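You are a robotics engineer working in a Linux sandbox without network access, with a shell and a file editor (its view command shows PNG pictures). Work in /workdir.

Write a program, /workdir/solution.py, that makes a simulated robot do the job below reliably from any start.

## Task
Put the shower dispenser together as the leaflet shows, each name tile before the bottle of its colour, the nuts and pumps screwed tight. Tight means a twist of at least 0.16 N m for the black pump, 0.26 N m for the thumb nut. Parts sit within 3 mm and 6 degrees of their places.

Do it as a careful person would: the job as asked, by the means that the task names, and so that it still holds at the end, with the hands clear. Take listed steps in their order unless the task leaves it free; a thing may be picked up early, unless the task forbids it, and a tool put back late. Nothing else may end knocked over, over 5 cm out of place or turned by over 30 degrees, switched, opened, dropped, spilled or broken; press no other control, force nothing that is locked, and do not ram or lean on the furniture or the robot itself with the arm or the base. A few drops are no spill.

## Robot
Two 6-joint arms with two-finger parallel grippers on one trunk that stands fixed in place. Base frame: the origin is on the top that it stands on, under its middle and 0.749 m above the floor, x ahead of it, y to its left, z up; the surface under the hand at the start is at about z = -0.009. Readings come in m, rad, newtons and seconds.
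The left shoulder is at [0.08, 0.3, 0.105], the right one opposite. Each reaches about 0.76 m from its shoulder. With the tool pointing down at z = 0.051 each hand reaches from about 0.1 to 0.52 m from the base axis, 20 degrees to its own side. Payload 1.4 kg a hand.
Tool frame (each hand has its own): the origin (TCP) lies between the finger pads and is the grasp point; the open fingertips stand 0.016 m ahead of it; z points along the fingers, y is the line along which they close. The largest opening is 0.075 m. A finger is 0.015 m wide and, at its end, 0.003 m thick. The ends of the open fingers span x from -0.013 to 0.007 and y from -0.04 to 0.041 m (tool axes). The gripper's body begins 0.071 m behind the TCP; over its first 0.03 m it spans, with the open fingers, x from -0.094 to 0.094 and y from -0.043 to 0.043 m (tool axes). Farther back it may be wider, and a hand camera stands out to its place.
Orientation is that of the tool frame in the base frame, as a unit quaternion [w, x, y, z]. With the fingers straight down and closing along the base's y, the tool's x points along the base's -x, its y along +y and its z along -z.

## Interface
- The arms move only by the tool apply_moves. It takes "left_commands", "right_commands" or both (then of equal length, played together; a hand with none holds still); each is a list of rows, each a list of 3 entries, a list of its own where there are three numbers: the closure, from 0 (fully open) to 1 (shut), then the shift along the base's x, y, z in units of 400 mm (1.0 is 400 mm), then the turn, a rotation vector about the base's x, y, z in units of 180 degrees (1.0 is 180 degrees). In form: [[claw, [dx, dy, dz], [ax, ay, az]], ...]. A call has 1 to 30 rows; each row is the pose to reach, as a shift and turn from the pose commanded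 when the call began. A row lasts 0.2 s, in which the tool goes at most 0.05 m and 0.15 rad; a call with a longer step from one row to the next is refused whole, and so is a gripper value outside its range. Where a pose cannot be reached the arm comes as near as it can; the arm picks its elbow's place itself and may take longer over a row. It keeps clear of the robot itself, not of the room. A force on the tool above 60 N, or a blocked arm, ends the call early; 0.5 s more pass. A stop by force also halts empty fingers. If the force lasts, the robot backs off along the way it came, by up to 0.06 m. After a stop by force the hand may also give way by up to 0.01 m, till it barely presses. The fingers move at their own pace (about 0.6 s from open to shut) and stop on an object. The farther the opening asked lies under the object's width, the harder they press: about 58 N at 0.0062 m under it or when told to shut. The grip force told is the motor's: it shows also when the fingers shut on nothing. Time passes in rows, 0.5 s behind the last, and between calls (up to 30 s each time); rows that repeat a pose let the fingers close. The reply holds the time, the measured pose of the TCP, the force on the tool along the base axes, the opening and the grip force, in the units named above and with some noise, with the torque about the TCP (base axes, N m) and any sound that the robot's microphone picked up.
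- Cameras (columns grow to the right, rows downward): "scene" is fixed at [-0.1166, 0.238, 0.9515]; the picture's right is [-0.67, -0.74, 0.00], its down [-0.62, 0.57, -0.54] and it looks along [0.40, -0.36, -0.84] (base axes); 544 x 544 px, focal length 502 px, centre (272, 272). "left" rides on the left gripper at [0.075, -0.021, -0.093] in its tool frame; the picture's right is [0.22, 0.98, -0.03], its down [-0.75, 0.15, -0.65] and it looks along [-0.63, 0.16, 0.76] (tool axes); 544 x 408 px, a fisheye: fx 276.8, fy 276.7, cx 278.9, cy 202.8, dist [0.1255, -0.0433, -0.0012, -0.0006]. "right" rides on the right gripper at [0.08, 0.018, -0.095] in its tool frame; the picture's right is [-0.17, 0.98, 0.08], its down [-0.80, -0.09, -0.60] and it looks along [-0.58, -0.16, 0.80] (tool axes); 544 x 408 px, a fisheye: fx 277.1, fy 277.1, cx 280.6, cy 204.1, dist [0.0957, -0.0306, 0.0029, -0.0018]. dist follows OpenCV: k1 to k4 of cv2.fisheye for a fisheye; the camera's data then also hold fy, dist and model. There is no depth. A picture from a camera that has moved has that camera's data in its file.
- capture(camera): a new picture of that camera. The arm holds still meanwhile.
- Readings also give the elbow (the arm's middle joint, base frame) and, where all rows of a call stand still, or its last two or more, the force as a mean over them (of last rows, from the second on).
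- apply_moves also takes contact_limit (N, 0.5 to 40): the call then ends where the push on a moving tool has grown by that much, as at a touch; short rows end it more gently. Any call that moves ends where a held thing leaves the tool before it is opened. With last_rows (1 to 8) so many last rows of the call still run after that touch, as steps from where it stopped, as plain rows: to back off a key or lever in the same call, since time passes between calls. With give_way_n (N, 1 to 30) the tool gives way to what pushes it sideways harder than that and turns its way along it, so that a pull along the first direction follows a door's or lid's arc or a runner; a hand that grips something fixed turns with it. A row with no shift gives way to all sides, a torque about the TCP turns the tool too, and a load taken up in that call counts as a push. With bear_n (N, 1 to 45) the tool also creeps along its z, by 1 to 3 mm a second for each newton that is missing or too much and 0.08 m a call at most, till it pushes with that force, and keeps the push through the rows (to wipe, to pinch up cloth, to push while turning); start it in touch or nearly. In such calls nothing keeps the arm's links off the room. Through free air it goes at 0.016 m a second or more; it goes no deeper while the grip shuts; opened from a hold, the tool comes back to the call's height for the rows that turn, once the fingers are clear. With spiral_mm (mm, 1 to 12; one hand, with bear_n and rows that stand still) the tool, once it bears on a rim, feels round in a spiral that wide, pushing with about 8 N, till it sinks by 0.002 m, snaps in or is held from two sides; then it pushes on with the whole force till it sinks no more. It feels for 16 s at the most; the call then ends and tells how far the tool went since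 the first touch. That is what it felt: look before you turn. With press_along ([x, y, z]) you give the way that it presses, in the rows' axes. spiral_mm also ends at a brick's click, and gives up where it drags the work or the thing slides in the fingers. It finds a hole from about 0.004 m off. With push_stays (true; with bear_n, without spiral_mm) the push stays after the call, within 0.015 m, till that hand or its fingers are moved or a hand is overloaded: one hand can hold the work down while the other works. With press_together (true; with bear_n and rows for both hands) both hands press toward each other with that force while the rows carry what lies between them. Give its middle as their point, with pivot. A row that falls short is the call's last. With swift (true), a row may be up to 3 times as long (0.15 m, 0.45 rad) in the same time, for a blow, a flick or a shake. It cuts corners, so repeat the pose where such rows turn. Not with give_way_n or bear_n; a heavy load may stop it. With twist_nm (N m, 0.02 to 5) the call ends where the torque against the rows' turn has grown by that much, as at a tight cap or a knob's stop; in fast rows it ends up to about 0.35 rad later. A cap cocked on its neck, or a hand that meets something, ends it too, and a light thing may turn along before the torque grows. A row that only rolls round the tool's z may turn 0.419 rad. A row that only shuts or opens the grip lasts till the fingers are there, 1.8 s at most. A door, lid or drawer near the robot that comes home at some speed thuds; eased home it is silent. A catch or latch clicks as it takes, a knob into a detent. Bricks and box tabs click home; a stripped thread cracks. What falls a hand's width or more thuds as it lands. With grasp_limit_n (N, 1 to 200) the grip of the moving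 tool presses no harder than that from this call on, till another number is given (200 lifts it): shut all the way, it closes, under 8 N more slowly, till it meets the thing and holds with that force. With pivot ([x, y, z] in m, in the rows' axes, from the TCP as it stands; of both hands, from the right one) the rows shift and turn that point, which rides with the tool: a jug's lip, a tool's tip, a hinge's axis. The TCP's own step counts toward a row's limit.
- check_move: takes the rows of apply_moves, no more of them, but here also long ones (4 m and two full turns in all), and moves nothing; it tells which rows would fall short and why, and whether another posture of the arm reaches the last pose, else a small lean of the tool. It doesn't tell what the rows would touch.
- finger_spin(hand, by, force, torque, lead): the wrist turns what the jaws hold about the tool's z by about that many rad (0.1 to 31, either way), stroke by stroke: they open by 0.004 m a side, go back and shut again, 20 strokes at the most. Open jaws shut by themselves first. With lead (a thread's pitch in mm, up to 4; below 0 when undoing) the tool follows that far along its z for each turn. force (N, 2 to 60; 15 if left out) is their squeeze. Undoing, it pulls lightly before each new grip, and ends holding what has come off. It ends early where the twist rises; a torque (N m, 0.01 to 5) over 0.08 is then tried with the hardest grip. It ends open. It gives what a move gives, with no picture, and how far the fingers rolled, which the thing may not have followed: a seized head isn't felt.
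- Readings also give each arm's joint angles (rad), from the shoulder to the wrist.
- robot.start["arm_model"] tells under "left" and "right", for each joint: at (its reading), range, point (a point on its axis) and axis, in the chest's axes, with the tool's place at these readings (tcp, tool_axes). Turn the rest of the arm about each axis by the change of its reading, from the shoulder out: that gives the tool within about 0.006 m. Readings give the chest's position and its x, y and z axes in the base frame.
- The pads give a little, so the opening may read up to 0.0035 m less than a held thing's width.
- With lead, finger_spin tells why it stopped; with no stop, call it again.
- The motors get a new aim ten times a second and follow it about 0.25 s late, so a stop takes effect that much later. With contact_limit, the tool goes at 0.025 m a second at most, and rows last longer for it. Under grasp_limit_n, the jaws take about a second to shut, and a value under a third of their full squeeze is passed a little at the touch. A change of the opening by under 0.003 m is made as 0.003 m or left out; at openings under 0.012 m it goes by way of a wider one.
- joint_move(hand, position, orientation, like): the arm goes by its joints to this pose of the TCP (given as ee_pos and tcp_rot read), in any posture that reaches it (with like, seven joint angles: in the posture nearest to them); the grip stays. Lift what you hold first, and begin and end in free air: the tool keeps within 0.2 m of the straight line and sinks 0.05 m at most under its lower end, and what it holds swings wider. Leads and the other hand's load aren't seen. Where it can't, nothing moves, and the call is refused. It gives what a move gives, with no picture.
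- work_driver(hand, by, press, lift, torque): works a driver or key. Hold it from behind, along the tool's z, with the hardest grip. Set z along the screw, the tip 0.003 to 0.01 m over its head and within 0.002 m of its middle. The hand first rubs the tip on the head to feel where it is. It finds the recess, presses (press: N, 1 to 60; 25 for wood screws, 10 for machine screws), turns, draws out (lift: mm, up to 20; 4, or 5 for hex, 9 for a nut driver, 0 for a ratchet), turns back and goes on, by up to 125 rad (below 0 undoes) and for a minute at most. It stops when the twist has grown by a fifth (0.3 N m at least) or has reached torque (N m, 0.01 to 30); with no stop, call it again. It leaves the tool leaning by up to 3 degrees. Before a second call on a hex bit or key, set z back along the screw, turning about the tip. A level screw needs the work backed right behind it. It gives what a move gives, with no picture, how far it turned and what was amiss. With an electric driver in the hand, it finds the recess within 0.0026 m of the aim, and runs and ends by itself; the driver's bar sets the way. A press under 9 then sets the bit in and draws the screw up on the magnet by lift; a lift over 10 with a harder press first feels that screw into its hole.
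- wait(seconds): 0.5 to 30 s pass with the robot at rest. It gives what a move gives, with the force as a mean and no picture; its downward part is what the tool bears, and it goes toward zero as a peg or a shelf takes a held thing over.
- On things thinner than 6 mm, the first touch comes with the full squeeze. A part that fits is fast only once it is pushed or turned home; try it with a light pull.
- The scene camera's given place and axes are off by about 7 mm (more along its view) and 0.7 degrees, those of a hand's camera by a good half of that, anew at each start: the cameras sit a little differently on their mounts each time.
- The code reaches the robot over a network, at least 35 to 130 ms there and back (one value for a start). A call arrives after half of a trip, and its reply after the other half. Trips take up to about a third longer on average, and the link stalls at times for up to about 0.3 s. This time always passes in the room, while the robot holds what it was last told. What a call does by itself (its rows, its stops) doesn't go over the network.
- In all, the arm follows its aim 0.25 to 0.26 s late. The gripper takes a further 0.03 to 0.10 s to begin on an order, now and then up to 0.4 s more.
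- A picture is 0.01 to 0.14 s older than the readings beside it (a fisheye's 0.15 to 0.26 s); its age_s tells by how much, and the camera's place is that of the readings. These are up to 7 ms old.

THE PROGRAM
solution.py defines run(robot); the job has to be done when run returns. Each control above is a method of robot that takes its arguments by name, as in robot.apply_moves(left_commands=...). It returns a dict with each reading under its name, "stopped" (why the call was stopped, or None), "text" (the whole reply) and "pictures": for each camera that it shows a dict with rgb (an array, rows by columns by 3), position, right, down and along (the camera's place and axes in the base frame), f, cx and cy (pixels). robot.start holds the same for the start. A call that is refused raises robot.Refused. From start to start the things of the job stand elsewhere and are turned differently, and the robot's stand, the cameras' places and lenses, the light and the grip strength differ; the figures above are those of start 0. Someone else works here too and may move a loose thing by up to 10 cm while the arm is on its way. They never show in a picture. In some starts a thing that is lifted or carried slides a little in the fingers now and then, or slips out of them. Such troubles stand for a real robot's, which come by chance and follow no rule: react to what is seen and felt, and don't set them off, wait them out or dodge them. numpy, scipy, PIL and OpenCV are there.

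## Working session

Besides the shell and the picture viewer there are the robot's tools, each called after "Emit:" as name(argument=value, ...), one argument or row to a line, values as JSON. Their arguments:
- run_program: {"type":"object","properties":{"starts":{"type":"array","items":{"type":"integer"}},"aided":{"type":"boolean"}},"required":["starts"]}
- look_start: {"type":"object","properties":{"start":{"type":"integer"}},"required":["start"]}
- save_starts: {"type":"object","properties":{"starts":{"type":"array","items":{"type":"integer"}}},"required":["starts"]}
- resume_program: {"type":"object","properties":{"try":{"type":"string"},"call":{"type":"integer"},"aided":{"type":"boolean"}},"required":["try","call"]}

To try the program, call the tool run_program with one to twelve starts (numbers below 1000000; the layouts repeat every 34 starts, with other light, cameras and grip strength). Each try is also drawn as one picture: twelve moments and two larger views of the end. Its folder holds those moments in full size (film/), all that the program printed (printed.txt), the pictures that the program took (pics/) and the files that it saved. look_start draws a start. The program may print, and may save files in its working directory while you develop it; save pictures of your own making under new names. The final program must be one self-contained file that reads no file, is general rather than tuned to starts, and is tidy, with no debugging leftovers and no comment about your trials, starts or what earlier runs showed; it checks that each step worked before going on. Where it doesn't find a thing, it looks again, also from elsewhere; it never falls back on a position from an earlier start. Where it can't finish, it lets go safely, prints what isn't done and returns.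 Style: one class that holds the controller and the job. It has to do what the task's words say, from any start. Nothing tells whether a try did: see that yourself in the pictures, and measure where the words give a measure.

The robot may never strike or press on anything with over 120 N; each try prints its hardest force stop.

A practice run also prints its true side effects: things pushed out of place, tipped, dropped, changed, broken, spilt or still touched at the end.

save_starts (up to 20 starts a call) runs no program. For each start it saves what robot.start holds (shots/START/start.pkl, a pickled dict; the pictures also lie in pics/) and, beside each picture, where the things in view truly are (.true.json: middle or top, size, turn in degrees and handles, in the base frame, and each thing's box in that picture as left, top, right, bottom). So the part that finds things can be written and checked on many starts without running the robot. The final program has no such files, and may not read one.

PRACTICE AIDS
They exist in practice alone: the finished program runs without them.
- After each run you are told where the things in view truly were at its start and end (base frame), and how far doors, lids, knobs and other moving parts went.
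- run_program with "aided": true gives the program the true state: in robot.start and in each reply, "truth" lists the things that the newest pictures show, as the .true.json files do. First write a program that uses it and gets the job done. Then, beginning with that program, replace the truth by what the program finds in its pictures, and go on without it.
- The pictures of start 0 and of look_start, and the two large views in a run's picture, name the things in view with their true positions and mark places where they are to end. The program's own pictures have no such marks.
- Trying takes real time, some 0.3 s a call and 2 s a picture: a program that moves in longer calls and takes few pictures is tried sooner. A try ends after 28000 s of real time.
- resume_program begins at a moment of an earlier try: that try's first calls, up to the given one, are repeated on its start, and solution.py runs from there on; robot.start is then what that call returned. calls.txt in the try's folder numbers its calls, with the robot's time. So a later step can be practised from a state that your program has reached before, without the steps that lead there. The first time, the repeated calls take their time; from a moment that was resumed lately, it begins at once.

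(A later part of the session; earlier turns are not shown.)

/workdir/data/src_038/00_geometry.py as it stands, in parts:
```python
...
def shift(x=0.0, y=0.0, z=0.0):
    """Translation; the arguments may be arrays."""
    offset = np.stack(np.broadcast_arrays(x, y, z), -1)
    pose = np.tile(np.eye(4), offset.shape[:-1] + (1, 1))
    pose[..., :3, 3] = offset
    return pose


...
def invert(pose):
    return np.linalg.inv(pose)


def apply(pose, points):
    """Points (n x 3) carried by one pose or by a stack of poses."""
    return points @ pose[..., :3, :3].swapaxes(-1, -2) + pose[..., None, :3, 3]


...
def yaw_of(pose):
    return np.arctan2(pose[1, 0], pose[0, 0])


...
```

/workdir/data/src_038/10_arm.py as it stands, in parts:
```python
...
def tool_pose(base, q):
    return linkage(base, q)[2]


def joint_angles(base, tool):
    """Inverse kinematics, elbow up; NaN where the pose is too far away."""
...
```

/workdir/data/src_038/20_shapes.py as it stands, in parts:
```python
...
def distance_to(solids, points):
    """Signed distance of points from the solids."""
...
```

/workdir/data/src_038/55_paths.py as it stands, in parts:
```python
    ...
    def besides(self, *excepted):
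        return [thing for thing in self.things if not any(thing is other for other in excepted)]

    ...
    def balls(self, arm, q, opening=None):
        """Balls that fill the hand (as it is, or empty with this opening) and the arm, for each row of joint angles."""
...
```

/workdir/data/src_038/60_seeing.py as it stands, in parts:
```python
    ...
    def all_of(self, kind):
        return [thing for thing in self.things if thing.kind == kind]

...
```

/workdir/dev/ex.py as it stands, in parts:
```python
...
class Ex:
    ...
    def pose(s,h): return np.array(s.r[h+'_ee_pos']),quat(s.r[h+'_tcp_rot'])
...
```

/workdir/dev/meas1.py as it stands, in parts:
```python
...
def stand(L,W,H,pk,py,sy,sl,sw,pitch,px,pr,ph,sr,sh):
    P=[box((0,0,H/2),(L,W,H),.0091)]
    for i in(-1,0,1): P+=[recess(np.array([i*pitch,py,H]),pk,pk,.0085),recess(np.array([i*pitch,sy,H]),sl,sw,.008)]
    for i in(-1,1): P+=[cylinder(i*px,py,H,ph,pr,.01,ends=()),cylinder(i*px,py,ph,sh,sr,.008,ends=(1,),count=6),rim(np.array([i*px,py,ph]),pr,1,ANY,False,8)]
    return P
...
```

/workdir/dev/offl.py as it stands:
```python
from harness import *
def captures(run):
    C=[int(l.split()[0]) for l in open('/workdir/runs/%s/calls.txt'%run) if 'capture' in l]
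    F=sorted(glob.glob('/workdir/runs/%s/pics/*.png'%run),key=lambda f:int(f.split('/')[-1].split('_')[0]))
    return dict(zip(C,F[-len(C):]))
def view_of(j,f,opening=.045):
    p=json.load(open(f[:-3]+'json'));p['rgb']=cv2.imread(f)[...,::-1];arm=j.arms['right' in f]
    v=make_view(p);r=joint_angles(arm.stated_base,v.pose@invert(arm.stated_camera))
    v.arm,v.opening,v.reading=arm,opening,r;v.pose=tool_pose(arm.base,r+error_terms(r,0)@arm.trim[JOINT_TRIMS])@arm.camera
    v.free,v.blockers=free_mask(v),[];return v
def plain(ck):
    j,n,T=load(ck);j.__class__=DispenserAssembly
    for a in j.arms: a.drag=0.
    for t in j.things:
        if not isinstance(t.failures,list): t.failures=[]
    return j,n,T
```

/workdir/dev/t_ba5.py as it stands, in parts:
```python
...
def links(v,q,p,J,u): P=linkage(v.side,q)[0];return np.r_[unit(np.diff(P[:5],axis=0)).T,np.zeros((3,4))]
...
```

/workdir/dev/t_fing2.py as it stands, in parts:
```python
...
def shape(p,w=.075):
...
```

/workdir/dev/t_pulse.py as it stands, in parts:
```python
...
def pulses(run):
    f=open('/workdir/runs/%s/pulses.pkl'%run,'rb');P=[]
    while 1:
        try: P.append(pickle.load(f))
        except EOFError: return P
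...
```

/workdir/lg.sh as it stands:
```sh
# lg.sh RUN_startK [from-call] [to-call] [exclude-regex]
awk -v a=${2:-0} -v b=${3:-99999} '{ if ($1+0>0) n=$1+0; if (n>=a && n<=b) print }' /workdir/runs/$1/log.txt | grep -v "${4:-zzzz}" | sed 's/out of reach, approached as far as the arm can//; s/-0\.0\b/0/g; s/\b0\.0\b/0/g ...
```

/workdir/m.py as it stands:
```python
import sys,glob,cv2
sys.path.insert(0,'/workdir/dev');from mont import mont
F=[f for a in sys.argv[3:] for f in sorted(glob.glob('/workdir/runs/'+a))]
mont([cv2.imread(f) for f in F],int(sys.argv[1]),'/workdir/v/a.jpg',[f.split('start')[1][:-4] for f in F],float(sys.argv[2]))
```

View /workdir/v/a.jpg

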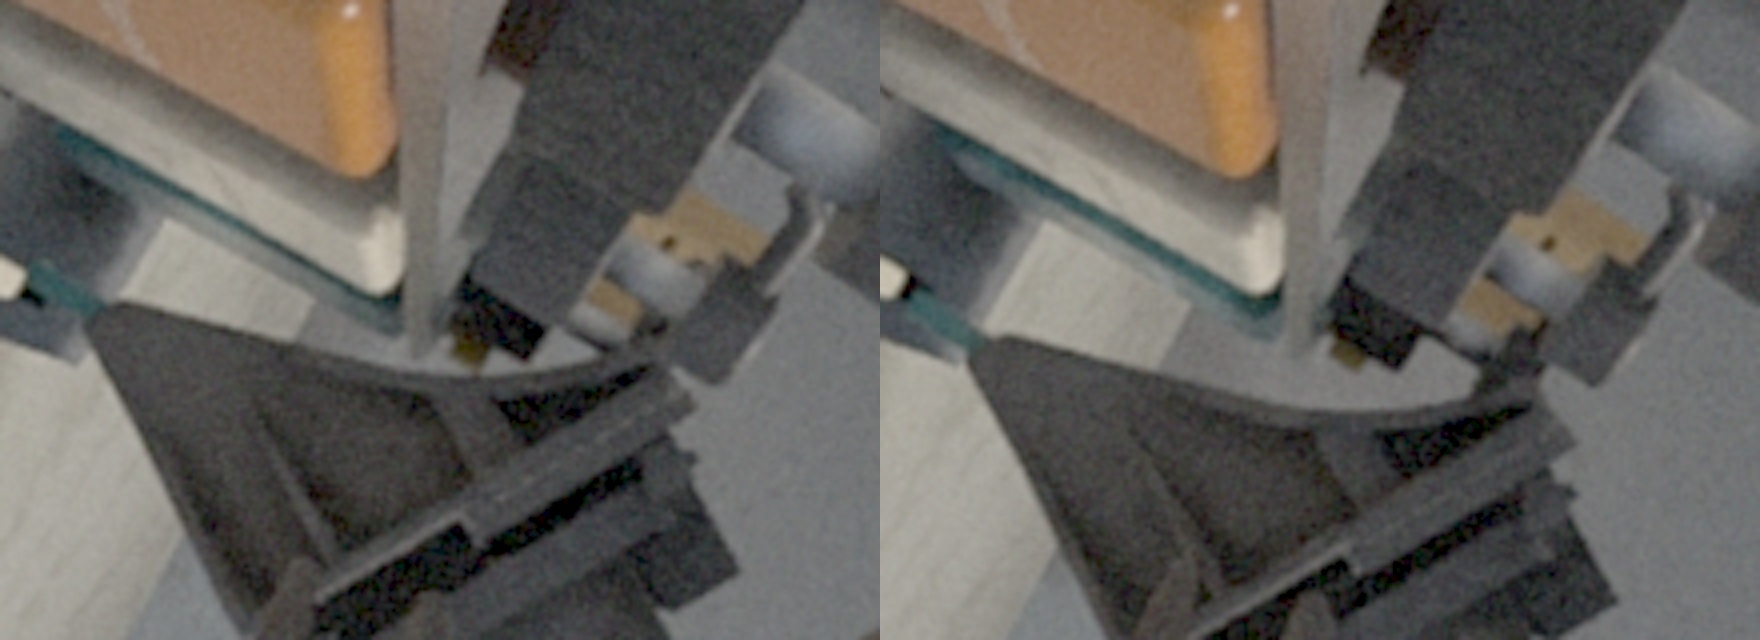

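```bash
cd /workdir && ./lg.sh 038_start11 305 470 'stand1' | head -60; ./lg.sh 038_start11 646 720 'stand1\|refit3' | head -30; python m.py 2 0.9 '038_start11/o_043[3-9]*' '038_start9/o_126[0-9]*'
```

```text
307 t624 stand2 0.73 n769 [-0.1 -0.2 1.6 | -0.2 -0.2 0.1] z 2.2
307 t624 SEATED orange bottle (-0 -1) foot 8 yaw 180 tilt 0 want foot 8
313 t634 refit3 bar 0.69 [0.5 -0.4 1.1 | 0.2 -0.1 -0.2] true off 2 tilt 0/0
313 t634 refit3 bar 0.69 [0 0 0 | 0 -0.2 0] true off 2 tilt 0/0
313 t634 TAKE bar right cost 6.3 lean -0 w38 [ 0.183 -0.155  0.016] 
317 t645 refit1 bar 0.76 [-0.9 0.6 -1.5 | 0 0 -0.1] true off 2 tilt 0/0
317 t645 settle 0 [0.3 0.3 2.3 | 0.4 0.5 -0.1] -> [0.3 0.3 2.3 | 0.4 0.5 -0.1]
318 t647 settle 0 [0.6 1.0 1.1 | 0.5 0.2 0] -> [0.6 1.0 1.1 | 0.5 0.2 0]
319 t648 width 37.1 of 37.6
323 t659 held 0.84 [-0.5 0.6 -0.1 | -0.3 0.1 0]
323 t659 OVER kin 39.6 [2.8 -1.4 41.7 | 1.0 0.2 0.3] locking bar (2 -1) foot 154 yaw 0 tilt 0
324 t661 settle 1 [-0.3 -2.8 9.2 | 0.1 0.4 0.3] -> [-1.0 0 1.4 | -0.2 2.3 0.1]
325 t661 held 0.80 [-0.1 0 -0.1 | -0.1 0 0]
325 t661 OVER kin 34.0 [2.4 -2.0 34.2 | -0.8 0.1 0.2] locking bar (-2 -2) foot 146 yaw 0 tilt 2
328 t666 settle 3 [-1.2 -2.5 4.1 | -0.2 1.7 0.2] -> [0 0 0.8 | -0.3 1.7 0]
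333 t673 held 0.76 [0.1 0 0.1 | 0 -0.2 -0.1]
333 t673 OVER kin 34.0 [-1.4 2.1 33.6 | -0.2 0.1 0.2] locking bar (-6 2) foot 146 yaw 0 tilt 1
342 t686 settle 9 [1.9 1.0 3.4 | -0.1 1.1 0.1] -> [-0.8 0.7 1.9 | -0.2 1.9 0.2]
347 t693 held 0.81 [-0.1 0 0 | -0.1 -0.2 0]
347 t693 OVER kin 34.7 [0.4 -0.7 35.0 | 0.3 0.1 0] locking bar (-4 -0) foot 147 yaw 0 tilt 1
356 t706 settle 9 [1.0 -0.2 4.9 | -0.1 0.6 0] -> [0 -0.1 0.5 | 0 1.9 -0.1]
361 t714 held 0.78 [0.1 -0.1 0 | -0.1 -0.1 0]
361 t714 OVER kin 35.0 [-1.6 1.4 34.9 | -0.4 0.2 0] locking bar (-5 1) foot 147 yaw 0 tilt 1
370 t726 settle 9 [0.5 2.6 4.8 | 0 1.2 0] -> [0 0.1 1.6 | -0.6 1.9 0.2]
375 t734 held 0.76 [-0.1 0.1 0 | -0.1 -0.1 -0.1]
375 t734 OVER kin 35.3 [-0.1 -0.9 35.4 | 0.3 0.1 0.2] locking bar (-5 -1) foot 147 yaw 0 tilt 1
384 t746 settle 9 [0 -1.5 5.2 | 0 0.6 0.2] -> [-0.6 0.6 -0.1 | 0.6 2.1 0.2]
389 t754 held 0.80 [0 -0.1 0.1 | 0 -0.6 0.1]
389 t754 OVER kin 35.0 [-0.9 0.5 35.5 | -0.4 -0.4 0.1] locking bar (-6 -0) foot 146 yaw 0 tilt 1
398 t767 settle 9 [1.7 2.6 5.4 | -0.6 1.3 0.1] -> [-0.5 0.6 1.1 | -1.1 1.9 -0.1]
403 t774 held 0.80 [0 0 0.1 | 0.1 -0.3 0]
403 t774 OVER kin 36.8 [1.1 0.7 36.0 | 0.5 -0.1 -0.1] locking bar (-4 1) foot 148 yaw 0 tilt 1
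412 t787 settle 9 [-0.6 -1.7 5.9 | -0.2 0.4 -0.1] -> [-0.2 -0.1 0 | 0.4 1.8 -0.2]
417 t795 held 0.79 [-0.1 0 0 | 0 -0.5 -0.1]
417 t795 OVER kin 35.2 [-1.5 2.2 35.2 | -0.1 -0.1 0] locking bar (-6 2) foot 147 yaw 0 tilt 1
426 t808 settle 9 [4.5 1.0 5.1 | -0.3 1.0 0] -> [-1.1 -0.4 0.9 | -0.4 2.1 0.2]
430 t815 PECK bar mouth 25.8 8 False
430 t815 RETRY bar
434 t821 held 0.59 [-0.1 0 0.1 | -0.1 -0.3 0]
434 t821 OVER kin 34.9 [0.6 0.3 35.1 | 0.2 -0.2 0.3] locking bar (-6 -0) foot 147 yaw 0 tilt 1
435 t823 settle 1 [1.2 -0.4 2.6 | -0.4 1.1 0.3] -> [-0.8 0.8 2.2 | 0 1.9 -0.1]
437 t823 held 0.60 [0.1 0 0 | 0.3 0 0]
437 t823 OVER kin 34.7 [-2.3 -1.8 34.8 | -0.7 0.2 0] locking bar (-8 -2) foot 146 yaw 0 tilt 1
446 t836 settle 9 [-1.5 2.2 4.7 | 0 1.5 0] -> [-0.2 0.3 0.9 | -0.8 1.9 -0.1]
452 t844 held 0.62 [-0.3 0 0.4 | 0.1 0 0]
452 t844 OVER kin 35.5 [0.5 1.3 35.3 | -0.3 -0.1 -0.1] locking bar (-5 1) foot 148 yaw 0 tilt 1
461 t857 settle 9 [1.3 -1.0 5.1 | -0.3 1.2 -0.1] -> [-0.2 0 1.7 | 0 2.0 0.1]
467 t864 held 0.58 [0.4 0.1 -0.5 | 0.1 -0.4 0]
467 t864 OVER kin 35.6 [0.1 1.4 35.5 | 0.1 -0.1 0.1] locking bar (-6 2) foot 148 yaw 0 tilt 0
468 t867 settle 1 [3.1 0.3 5.4 | -0.2 0.7 0.1] -> [-0.1 -0.2 1.3 | -0.4 1.6 0]
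649 t1129 held 0.72 [0.1 -0.1 0.1 | 0.3 -0.2 0]
651 t1134 settle 1 [2.0 -0.6 6.1 | 0.5 -0.9 -0.2] -> [1.1 -0.1 3.6 | 0.7 -0.4 -0.1]
661 t1154 stand4 0.66 n1472 [-0.5 -10.3 -0.6 | 0 -0.1 0.2] z -0.5
667 t1166 TAKE bar right cost 10.5 lean -0 w38 [ 0.433 -0.079  0.   ] 
670 t1170 refit1 bar 0.68 [-1.3 1.2 -0.9 | 0 0 0] true off 3 tilt 0/0
671 t1171 settle 1 [1.9 -2.1 3.6 | 0.2 -0.2 0.1] -> [0.4 -1.0 2.7 | 0.7 0.4 0.1]
673 t1175 settle 1 [1.2 -1.3 2.6 | 0.2 0 -0.2] -> [0.4 -0.1 1.4 | 0.6 0.5 0.1]
674 t1176 width 37.1 of 37.6
677 t1183 held 0.78 [-0.7 0.5 -0.4 | 0 0.2 0]
677 t1183 OVER kin 38.5 [-0.5 2.0 38.9 | 0.3 -0.3 0.2] locking bar (1 2) foot 151 yaw 180 tilt 1
678 t1184 settle 1 [2.7 0.9 6.3 | -0.8 0.9 0.2] -> [0.7 0.4 3.9 | -0.9 1.4 0.3]
679 t1184 held 0.75 [0 0 -0.1 | 0 -0.2 0]
679 t1184 OVER kin 36.4 [-0.3 -0.1 36.7 | -0.2 -0.2 0.2] locking bar (1 0) foot 149 yaw 180 tilt 0
688 t1197 settle 9 [0.4 0.4 6.6 | -0.5 1.0 0.2] -> [-0.2 -0.3 -0.1 | -1.0 2.6 0]
691 t1201 held 0.76 [0 0 -0.1 | 0 -0.2 -0.1]
691 t1201 OVER kin 15.2 [-1.1 1.4 14.2 | -3.1 -0.4 0.4] locking bar (-0 1) foot 125 yaw 180 tilt 3
691 t1201 PECK bar mouth 25.8 1 True
692 t1201 held 0.76 [0.1 0 -0.1 | -0.1 0 0]
692 t1201 OVER kin 14.2 [-1.1 1.4 14.2 | -3.1 -0.4 0.4] locking bar (-0 1) foot 125 yaw 180 tilt 3
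701 t1214 settle 9 [1.5 1.3 -5.3 | -1.0 3.7 0.3] -> [-0.2 -0.1 1.5 | -0.8 2.7 0.1]
704 t1218 held 0.79 [0 0.1 -0.1 | 0.1 0.1 -0.1]
704 t1218 OVER kin 4.8 [-0.2 0.6 4.6 | -3.5 -0.9 0.1] locking bar (1 1) foot 114 yaw 180 tilt 3
704 t1218 PECK bar mouth 15.8 1 True
712 t1232 stand2 0.64 n816 [-0.7 2.0 -0.5 | 0.3 0.2 0.5] z 0.3
712 t1232 SEATED locking bar (1 1) foot 113 yaw 180 tilt 0 want foot 113
```

View /workdir/v/a.jpg

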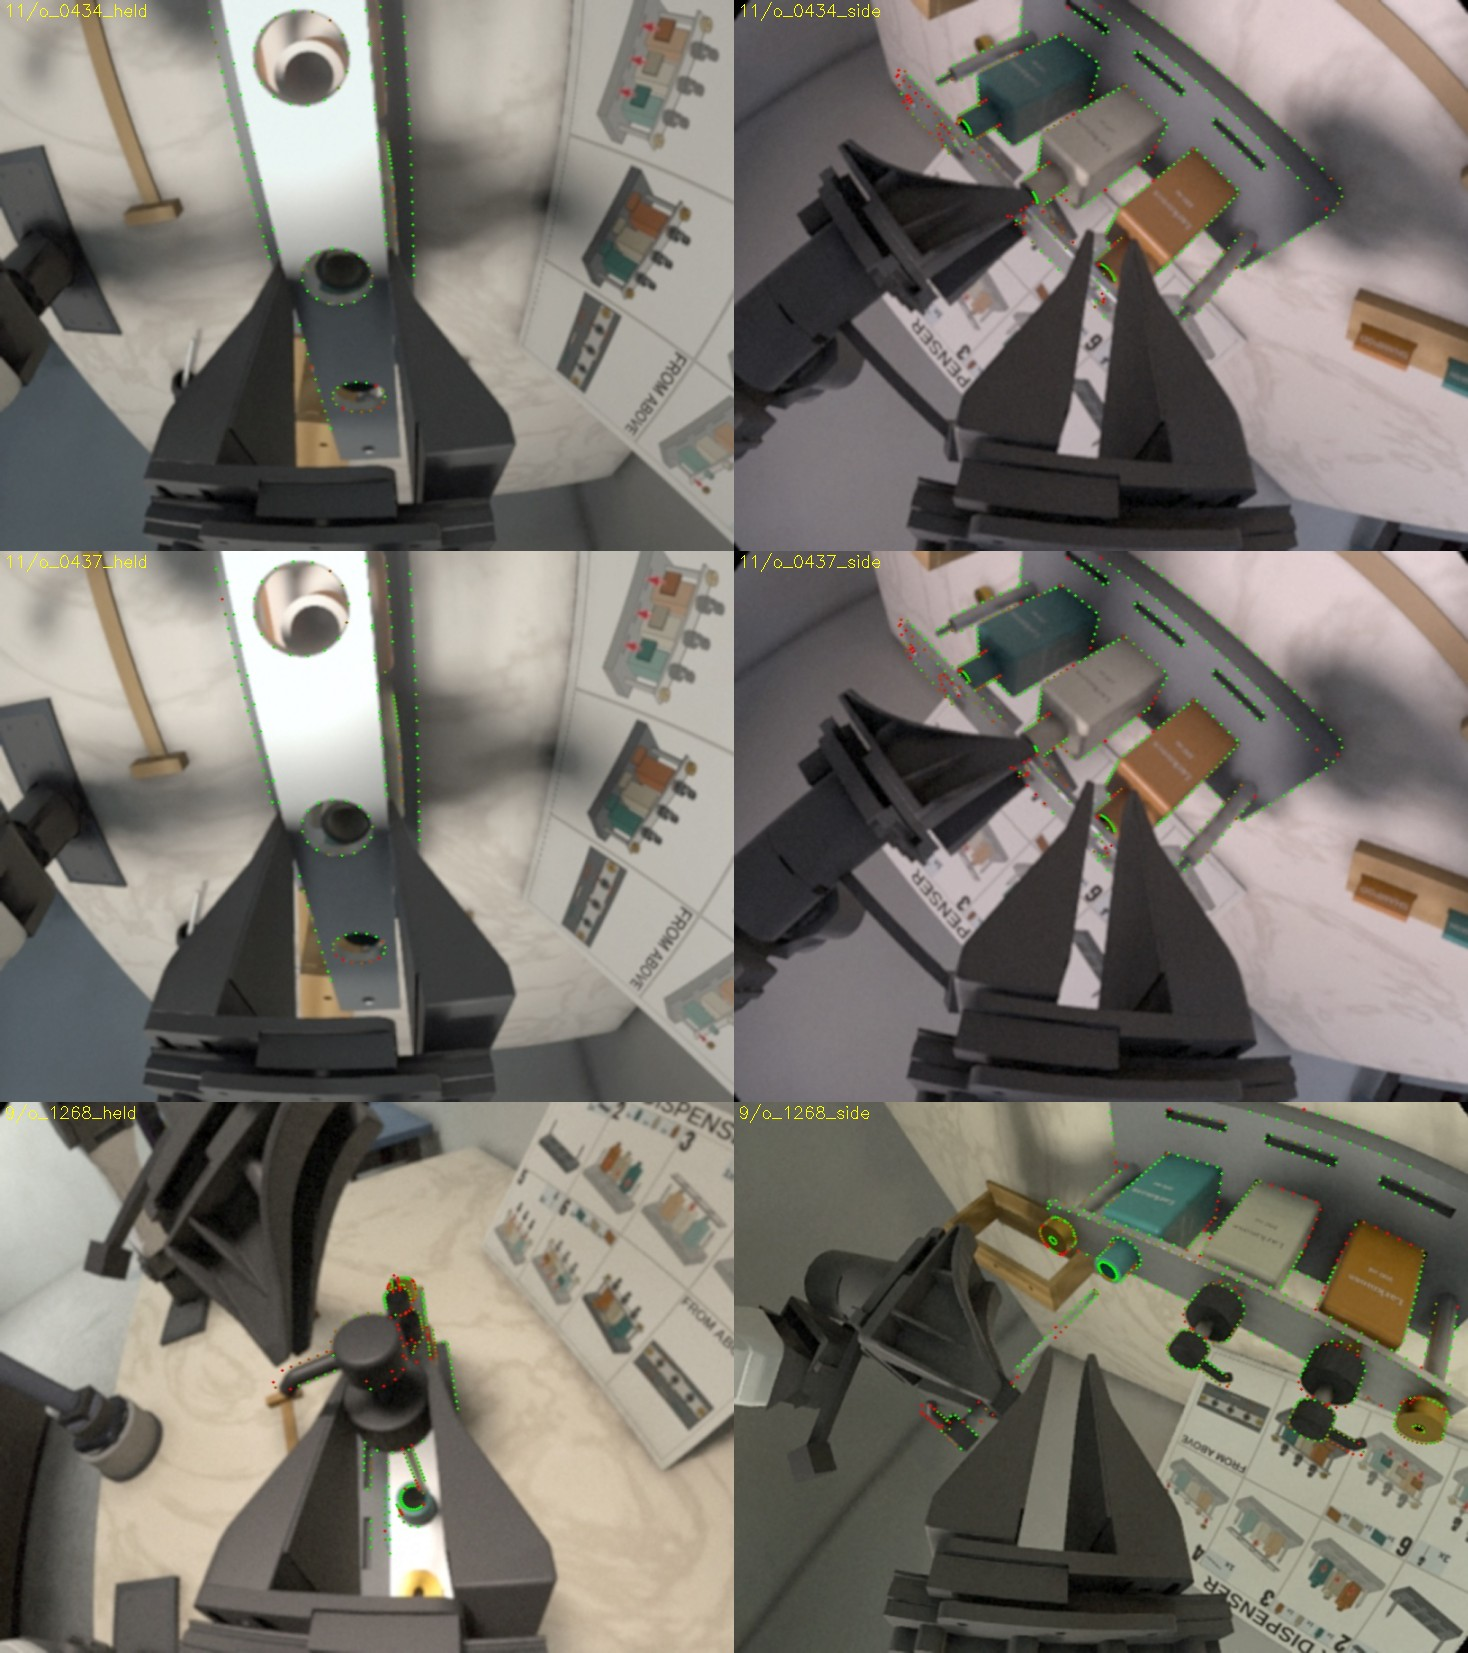

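```bash
cd /workdir && ./lg.sh 038_start9 1225 1302 'stand1\|refit3'
```

```text
1226 t2525 settle 3 [2.5 -1.4 1.5 | -0.3 -0.3 -0.3] -> [2.0 -0.5 0.7 | 0.4 0.5 0.4]
1234 t2538 TAKE pump right cost 7.1 lean 72 w30 [ 0.24  -0.327  0.018] 
1237 t2546 refit1 pump 0.56 [0.6 0.9 -1.5 | 0 0 0.1] true off 1 tilt 101/101
1237 t2546 settle 0 [-0.3 0.9 3.0 | 0.6 -0.2 0] -> [-0.3 0.9 3.0 | 0.6 -0.2 0]
1240 t2551 settle 2 [1.6 1.4 0.6 | 0.1 -0.3 -0.2] -> [0 -0.8 -0.4 | -0.2 0.6 0]
1241 t2552 width 29.2 of 30.2
1248 t2567 held 0.60 [-0.6 -0.2 0.1 | 0.8 -0.3 -0.2]
1248 t2567 OVER kin 102.3 [-1.0 1.0 102.2 | 0.4 -0.3 0.8] black pump (2 -5) foot 148 yaw 19 tilt 0
1251 t2572 settle 3 [2.5 0.1 4.4 | 0.1 1.2 0.8] -> [0.5 -0.6 -0.3 | 0 0.2 1.1]
1253 t2572 held 0.57 [0 0 0 | 0.6 0 -0.1]
1253 t2572 OVER kin 97.5 [0.9 -1.9 97.5 | 1.2 -0.1 1.8] black pump (4 -8) foot 142 yaw 19 tilt 1
1253 t2572 settle 0 [0.5 -1.1 -1.7 | 0.2 0.7 1.8] -> [0.5 -1.1 -1.7 | 0.2 0.7 1.8]
1257 t2576 held 0.59 [0 0 -0.2 | 0.2 -0.2 0]
1257 t2576 OVER kin 79.4 [1.4 5.2 80.0 | -0.8 0 1.8] black pump (4 -0) foot 125 yaw 19 tilt 1
1257 t2576 PECK pump mouth 91.0 1 True
1263 t2591 RETRY pump
1268 t2600 held 0.56 [0.4 0.1 -0.4 | 0.1 0 -0.3]
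1268 t2600 OVER kin 104.5 [2.0 5.9 104.7 | 1.4 0.9 -0.7] black pump (4 -0) foot 149 yaw 17 tilt 2
1269 t2602 settle 1 [8.4 -2.3 7.0 | 1.1 0 -0.7] -> [0.4 0.8 2.6 | -0.3 0.5 0.3]
1271 t2602 held 0.55 [-0.1 0.1 0.4 | 0.2 -0.1 -0.1]
1271 t2602 OVER kin 100.3 [-2.1 -2.8 100.0 | 1.2 -0.5 0.7] black pump (1 -9) foot 145 yaw 18 tilt 1
1271 t2602 settle 0 [0.1 1.2 0.9 | -0.2 0.8 0.7] -> [0.1 1.2 0.9 | -0.2 0.8 0.7]
1275 t2606 held 0.53 [0.1 -0.2 -0.2 | 0.2 0.2 0.4]
1275 t2606 OVER kin 79.6 [-1.5 4.6 79.7 | -1.5 -0.1 0.8] black pump (2 -2) foot 124 yaw 18 tilt 1
1275 t2606 PECK pump mouth 91.0 1 True
1281 t2621 RETRY pump
1286 t2630 held 0.59 [-0.3 0.1 0.2 | -0.2 -0.1 -0.2]
1286 t2630 OVER kin 104.5 [0.7 2.7 103.9 | 1.5 0.3 -0.4] black pump (4 -3) foot 149 yaw 17 tilt 1
1288 t2633 settle 2 [5.5 -1.4 6.1 | 0.5 0 -0.4] -> [0.4 0.7 0.4 | 0.4 0.2 0.3]
1290 t2633 held 0.64 [0.1 0.1 -0.1 | -0.2 -0.1 0]
1290 t2633 OVER kin 98.2 [-1.1 -1.9 98.4 | 1.3 0.2 0.2] black pump (2 -8) foot 143 yaw 18 tilt 1
1290 t2633 settle 0 [1.2 1.2 -0.7 | 0.5 0.5 0.2] -> [1.2 1.2 -0.7 | 0.5 0.5 0.2]
1294 t2638 held 0.61 [-0.2 -0.3 0.1 | 0.2 0.1 0.2]
1294 t2638 OVER kin 81.6 [-0.5 3.9 81.9 | -0.2 0.4 0.3] black pump (3 -2) foot 127 yaw 18 tilt 0
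1294 t2638 PECK pump mouth 91.0 1 True
1300 t2652 RETRY pump
1301 t2655 MISHAP pump the pump does not go in @ advance fit
```

```bash
cd /workdir && cat dev/t_pulse.py; cd dev; python t_pulse.py 038_start9 1253 1266; sed -n '1257,1264p' ../runs/038_start9/calls.txt | cut -c1-200
```

```text
from harness import *
def pulses(run):
    f=open('/workdir/runs/%s/pulses.pkl'%run,'rb');P=[]
    while 1:
        try: P.append(pickle.load(f))
        except EOFError: return P
if __name__=='__main__':
    np.set_printoptions(precision=2,suppress=True,linewidth=200)
    for who,arm,kind,q0,push,aim,q1,sag,n in pulses(sys.argv[1]):
        if int(sys.argv[2])<=n<=int(sys.argv[3]): print(n,who[:3],'q',np.round(q0/DEG).astype(int),'want',(aim-q0)/DEG,'got',(q1-q0)/DEG,'push',(push-q0)/DEG)
    print(sag/DEG)
1254 dip q [-17   9 107  82 -71  71] want [0.   2.44 0.   0.   0.   0.  ] got [-0.11  2.47 -0.    0.05 -0.   -0.17] push [0.   3.28 0.   0.   0.   0.  ]
1255 gli q [-17  12 107  82 -71  70] want [-0.    0.53  1.48 -2.    0.   -0.01] got [ 0.    0.75  0.74 -1.95  0.    0.  ] push [-0.02  1.36  2.03 -3.29  0.01 -0.06]
1259 gli q [-17  13 108  80 -71  70] want [  0.06  -2.99   6.88 -10.02  -0.62   5.64] got [  0.06  -2.53   6.36 -10.11  -0.74   5.56] push [  0.25  -4.38   7.43 -11.28  -1.75   6.47]
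1260 gli q [-17  10 114  70 -72  76] want [-0.01  0.83  2.85 -3.5   0.12  0.05] got [ 0.    0.63  2.4  -3.89  0.   -0.06] push [-0.03  1.65  3.4  -4.76  0.74  0.25]
1261 gli q [-17  11 117  66 -72  76] want [-0.01  1.45  2.27 -2.68  0.13  0.09] got [ 0.08  1.15  1.89 -3.21  0.    0.06] push [-0.06  2.28  2.81 -3.94  0.75  0.42]
1262 gli q [-17  12 118  62 -72  76] want [-0.1   1.71  2.05 -2.51  0.13  0.01] got [ 0.    1.21  1.31 -2.98 -0.06  0.69] push [-0.43  2.54  2.57 -3.77  0.76  0.08]
1263 gli q [-17  13 120  60 -72  77] want [-0.11  1.34  1.59 -1.22  0.19 -0.68] got [-0.26  0.34  0.29 -0.29 -1.03 -0.17] push [-0.45  2.18  2.11 -2.48  1.02 -1.78]
[ 0.    0.02  0.02  0.01 -0.03  0.  ]
1257 2576.4 s capture
1258 2581.4 s apply_moves
1259 2583.3 s apply_moves
1260 2585.3 s apply_moves
1261 2587.3 s apply_moves
1262 2589.4 s apply_moves
1263 2591.2 s apply_moves
1264 2594.3 s apply_moves
```

```bash
cd /workdir && ./lg.sh 038_start33 535 546 'refit3' | cut -c1-220; ./lg.sh 038_start5 1170 1235 'refit3\|stand1\|settle'; ./lg.sh 038_start10 1205 1245 'stand1\|settle'; ./lg.sh 038_start2 228 240 | head; grep STOCK runs/038_start2/log.txt
```

```text
536 t1170 stand2 0.66 n834 [-0.7 0.4 0.3 | 0 0 -0.1] z 0
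536 t1170 SEATED thumb nut (-0 1) foot 123 yaw 189 tilt 0 want foot 124
536 t1170 TIGHT nut 5.98
536 t1170 TAKE nut left cost 4.7 lean -40 w27 [ 0.03  -0.153  0.   ] 
540 t1183 refit1 nut 0.64 [0.7 -0.2 -0.6 | 0 0 0] true off 3 tilt 0/0
540 t1183 settle 0 [0.4 0.7 2.6 | -0.2 0.2 -0.1] -> [0.4 0.7 2.6 | -0.2 0.2 -0.1]
   #541 apply_moves left hand : row 3 (row 3: the arm would meet the robot's body; short by 0.006 m and 0 rad)
543 t1186 MISHAP nut the left arm falls short @ advance take glide follow send
1173 t2485 stroke pump 1.88 RESISTED black pump (-7 -4) foot 41 yaw 291 tilt 0
1177 t2493 stand2 0.65 n318 [1.5 -1.8 -0.8 | 0.1 -0.2 -0.4] z 0.1
1177 t2493 SEATED black pump (-7 -4) foot 41 yaw 291 tilt 0 want foot 41
1177 t2493 TIGHT pump 1.88
1177 t2493 TAKE pump right cost 13.5 lean 100 w4 [-0.036 -0.142  0.023] spot [ 0.138 -0.466]
1178 t2496 MISHAP pump there is no clear way for the right arm @ advance take travel route
1186 t2518 stand4 0.61 n1307 [-0.8 0.5 0.6 | 0 0 0.4] z 0.7
1192 t2528 TAKE pump right cost 13.7 lean 115 w31 [-0.037 -0.141  0.026] spot [ 0.206 -0.233]
1196 t2549 refit1 pump 0.66 [0.9 -2.1 -0.6 | 0 0 -0.1] true off 6 tilt 90/90
1200 t2555 width 30.6 of 31.5
1201 t2557 MISHAP pump there is no clear way for the right arm @ advance put_down travel route
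1216 t2615 stand4 0.59 n1454 [0.9 1.2 -0.5 | 0.1 0 -0.3] z 0.2
1224 t2636 TAKE pump right cost 5.4 lean -70 w31 [ 0.202 -0.26   0.02 ] 
1227 t2641 refit1 pump 0.64 [0.7 0.7 -0.1 | 0 0 -0.1] true off 5 tilt 101/101
1231 t2647 width 30.6 of 31.5
1205 t2526 width 32.2 of 33.5
1210 t2532 stroke pump 1.74 RESISTED black pump (-4 -6) foot 44 yaw -32 tilt 0
1214 t2539 stand2 0.65 n579 [-1.1 -1.6 2.2 | 0.1 0.1 0.4] z 2.7
1214 t2539 SEATED black pump (-4 -6) foot 44 yaw -32 tilt 0 want foot 43
1214 t2539 TIGHT pump 1.74
1214 t2539 TAKE pump left cost 16.7 lean 84 w5 [ 0.316 -0.034  0.03 ] spot [0.336 0.492]
1218 t2554 refit1 pump 0.00 [0 0 0 | 0 0 0] true off 10 tilt 90/92
1218 t2554 MISHAP pump the pump is not where it was @ advance take
1226 t2574 stand4 0.46 n1339 [-0.8 2.6 -0.7 | 0 0.3 -0.1] z 2.0
1234 t2599 refit3 pump 0.49 [1.5 -0.8 -2.7 | 1.8 2.4 1.1] true off 11 tilt 90/90
1234 t2599 refit3 pump 0.47 [0 0.1 -0.2 | -0.3 0 -0.2] true off 11 tilt 90/90
1234 t2599 TAKE pump right cost 18.3 lean 100 w5 [ 0.317 -0.034  0.028] spot [ 0.275 -0.246]
1238 t2609 refit1 pump 0.32 [-0.1 1.3 0 | 0 0 0] true off 11 tilt 90/90
1242 t2616 width 3.4 of 4.7
232 t510 stand2 0.68 n558 [-0.4 0.1 0.6 | 0 0.2 0.1] z 1.0
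232 t510 SEATED teal bottle (1 0) foot 8 yaw 180 tilt 0 want foot 8
238 t521 refit3 bar 0.40 [-1.1 0.4 1.3 | 0.3 -0.1 0.3] true off 5 tilt 0/0
238 t521 refit3 bar 0.44 [-0.6 0.1 1.3 | -0.2 -0.4 -0.2] true off 5 tilt 0/0
238 t521 refit3 bar 0.44 [-1.2 -0.6 4.9 | 0 -0.3 0.3] true off 5 tilt 0/0
238 t521 refit3 bar 0.32 [0.2 -5.0 0.3 | 0.2 0.1 0.8] true off 73 tilt 0/0
238 t521 refit3 bar 0.24 [0.4 5.3 -0.7 | 0 -0.3 1.4] true off 71 tilt 0/0
238 t521 refit3 bar 0.25 [0.7 2.1 0.4 | 0 -0.1 0.6] true off 44 tilt 0/0
238 t521 refit3 bar 0.19 [-1.5 -2.3 -1.0 | 0.1 0 -1.7] true off 135 tilt 0/0
238 t521 refit3 bar 0.28 [-2.9 5.5 2.7 | 0.5 -0.1 0.5] true off 48 tilt 0/0
118 t284 STOCK s=0.958 cpu 56 [2 1 0] stand: 4 pump holder: 2 tile holder: 4 bar: 4 bottle: 4 4 5 tile: 5 4 4 pump: 3 2 3 nut: 4 4
```

```bash
cd /workdir && cat > dev/t_x.py <<'E'
from offl import *
from t_pulse import pulses
j,n,T=plain('038_start9/ck_1234*');m=j.extra
def show(q,tag):
    tool=tool_pose(m.arm.base,q);hand,links=j.balls(m.arm,q[None],.03);B=np.r_[hand[0],links[0,2:]]
    for p in j.besides(m.part):
        d=distance_to(p.shape.solids,apply(invert(p.pose),B[:,:3]))-B[:,3];k=d.argmin()
        if d[k]<.02: print(tag,p.kind,'%.1f'%(d[k]*1e3),apply(invert(tool),B[k:k+1,:3]).round(3),B[k,3])
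for h in (0,.02,.03,.04,.05):
    show(joint_angles(m.arm.base,shift(z=h)@j.stand.pose@m.seat@m.grip),h)
for p in pulses('038_start9'):
    if p[-1] in(1262,1263,1281,1300): print(p[-1],(tool_pose(m.arm.base,p[6])@invert(m.grip))[2,3]-m.seat[2,3]);show(p[6],p[-1])
print([t for t in T.values() if 'holder' in t['name']],[ (t.pose[:3,3],yaw_of(t.pose)/DEG) for t in j.all_of('pump holder')],j.stand.pose[:3,3],[t for t in T.values() if 'stand' in t['name']])
E
cd dev && python t_x.py; cd ..; python m.py 3 0.8 '038_start2/o_0238*' '038_start10/o_1218*' '038_start33/o_0540*' '038_start9/o_1294_side*'
```

```text
0 stand 8.4 [[-0.048  0.025 -0.038]] 0.01
0 bar -3.3 [[-0.037  0.022 -0.024]] 0.007
0 bottle 4.3 [[-0.005  0.017  0.007]] 0.0025
0 nut 2.6 [[-0.026  0.025 -0.038]] 0.01
0.02 stand 12.3 [[-0.048  0.025 -0.038]] 0.01
0.02 bar 2.9 [[-0.07   0.029 -0.056]] 0.014
0.02 bottle 11.4 [[-0.013  0.017  0.007]] 0.0025
0.02 nut 2.5 [[-0.048  0.025 -0.038]] 0.01
0.03 stand 15.4 [[-0.048  0.025 -0.038]] 0.01
0.03 bar 4.1 [[-0.07   0.029 -0.056]] 0.014
0.03 bottle 18.5 [[-0.02   0.019 -0.002]] 0.0035
0.03 nut 4.5 [[-0.048  0.025 -0.038]] 0.01
0.04 bar 9.7 [[-0.07   0.029 -0.056]] 0.014
0.04 nut 11.4 [[-0.048  0.025 -0.038]] 0.01
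0.05 bar 17.5 [[-0.07   0.029 -0.056]] 0.014
0.05 nut 15.6 [[-0.07   0.029 -0.056]] 0.014
1262 0.026411210328611573
1262 stand 11.2 [[-0.048 -0.025 -0.038]] 0.01
1262 bar 1.0 [[-0.07  -0.029 -0.056]] 0.014
1262 bottle 13.0 [[-0.02  -0.018 -0.002]] 0.0035
1262 nut 0.5 [[-0.048 -0.025 -0.038]] 0.01
1263 0.02693491493972705
1263 stand 10.6 [[-0.048 -0.025 -0.038]] 0.01
1263 bar 0.8 [[-0.07  -0.029 -0.056]] 0.014
1263 bottle 13.2 [[-0.02  -0.019 -0.002]] 0.0035
1263 nut 0.0 [[-0.048 -0.025 -0.038]] 0.01
1281 0.02421201346600807
1281 stand 12.4 [[-0.048 -0.025 -0.038]] 0.01
1281 bar 1.9 [[-0.07  -0.029 -0.056]] 0.014
1281 bottle 11.9 [[-0.02  -0.018 -0.002]] 0.0035
1281 nut 2.3 [[-0.048 -0.025 -0.038]] 0.01
1300 0.02697784798181288
1300 stand 12.5 [[-0.048 -0.025 -0.038]] 0.01
1300 bar 1.9 [[-0.07  -0.029 -0.056]] 0.014
1300 bottle 13.9 [[-0.02  -0.018 -0.002]] 0.0035
1300 nut 1.9 [[-0.048 -0.025 -0.038]] 0.01
[{'name': 'pump holder', 'centre': [0.464, -0.471, 0.039], 'size': [0.205, 0.078, 0.098], 'yaw': -108.0, 'tilt': 0, 'foot_top_z': [-0.009, 0.088]}, {'name': 'tile holder', 'centre': [0.254, 0.234, -0.002], 'size': [0.215, 0.049, 0.016], 'yaw': -79.0, 'tilt': 0, 'foot_top_z': [-0.009, 0.006]}] [(array([ 0.464, -0.47 , -0.001]), np.float64(-108.04942682640971))] [ 0.364 -0.135  0.001] [{'name': 'dispenser stand', 'centre': [0.366, -0.136, 0.054], 'size': [0.293, 0.107, 0.127], 'yaw': -101.0, 'tilt': 0, 'foot_top_z': [-0.009, 0.117]}]
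```

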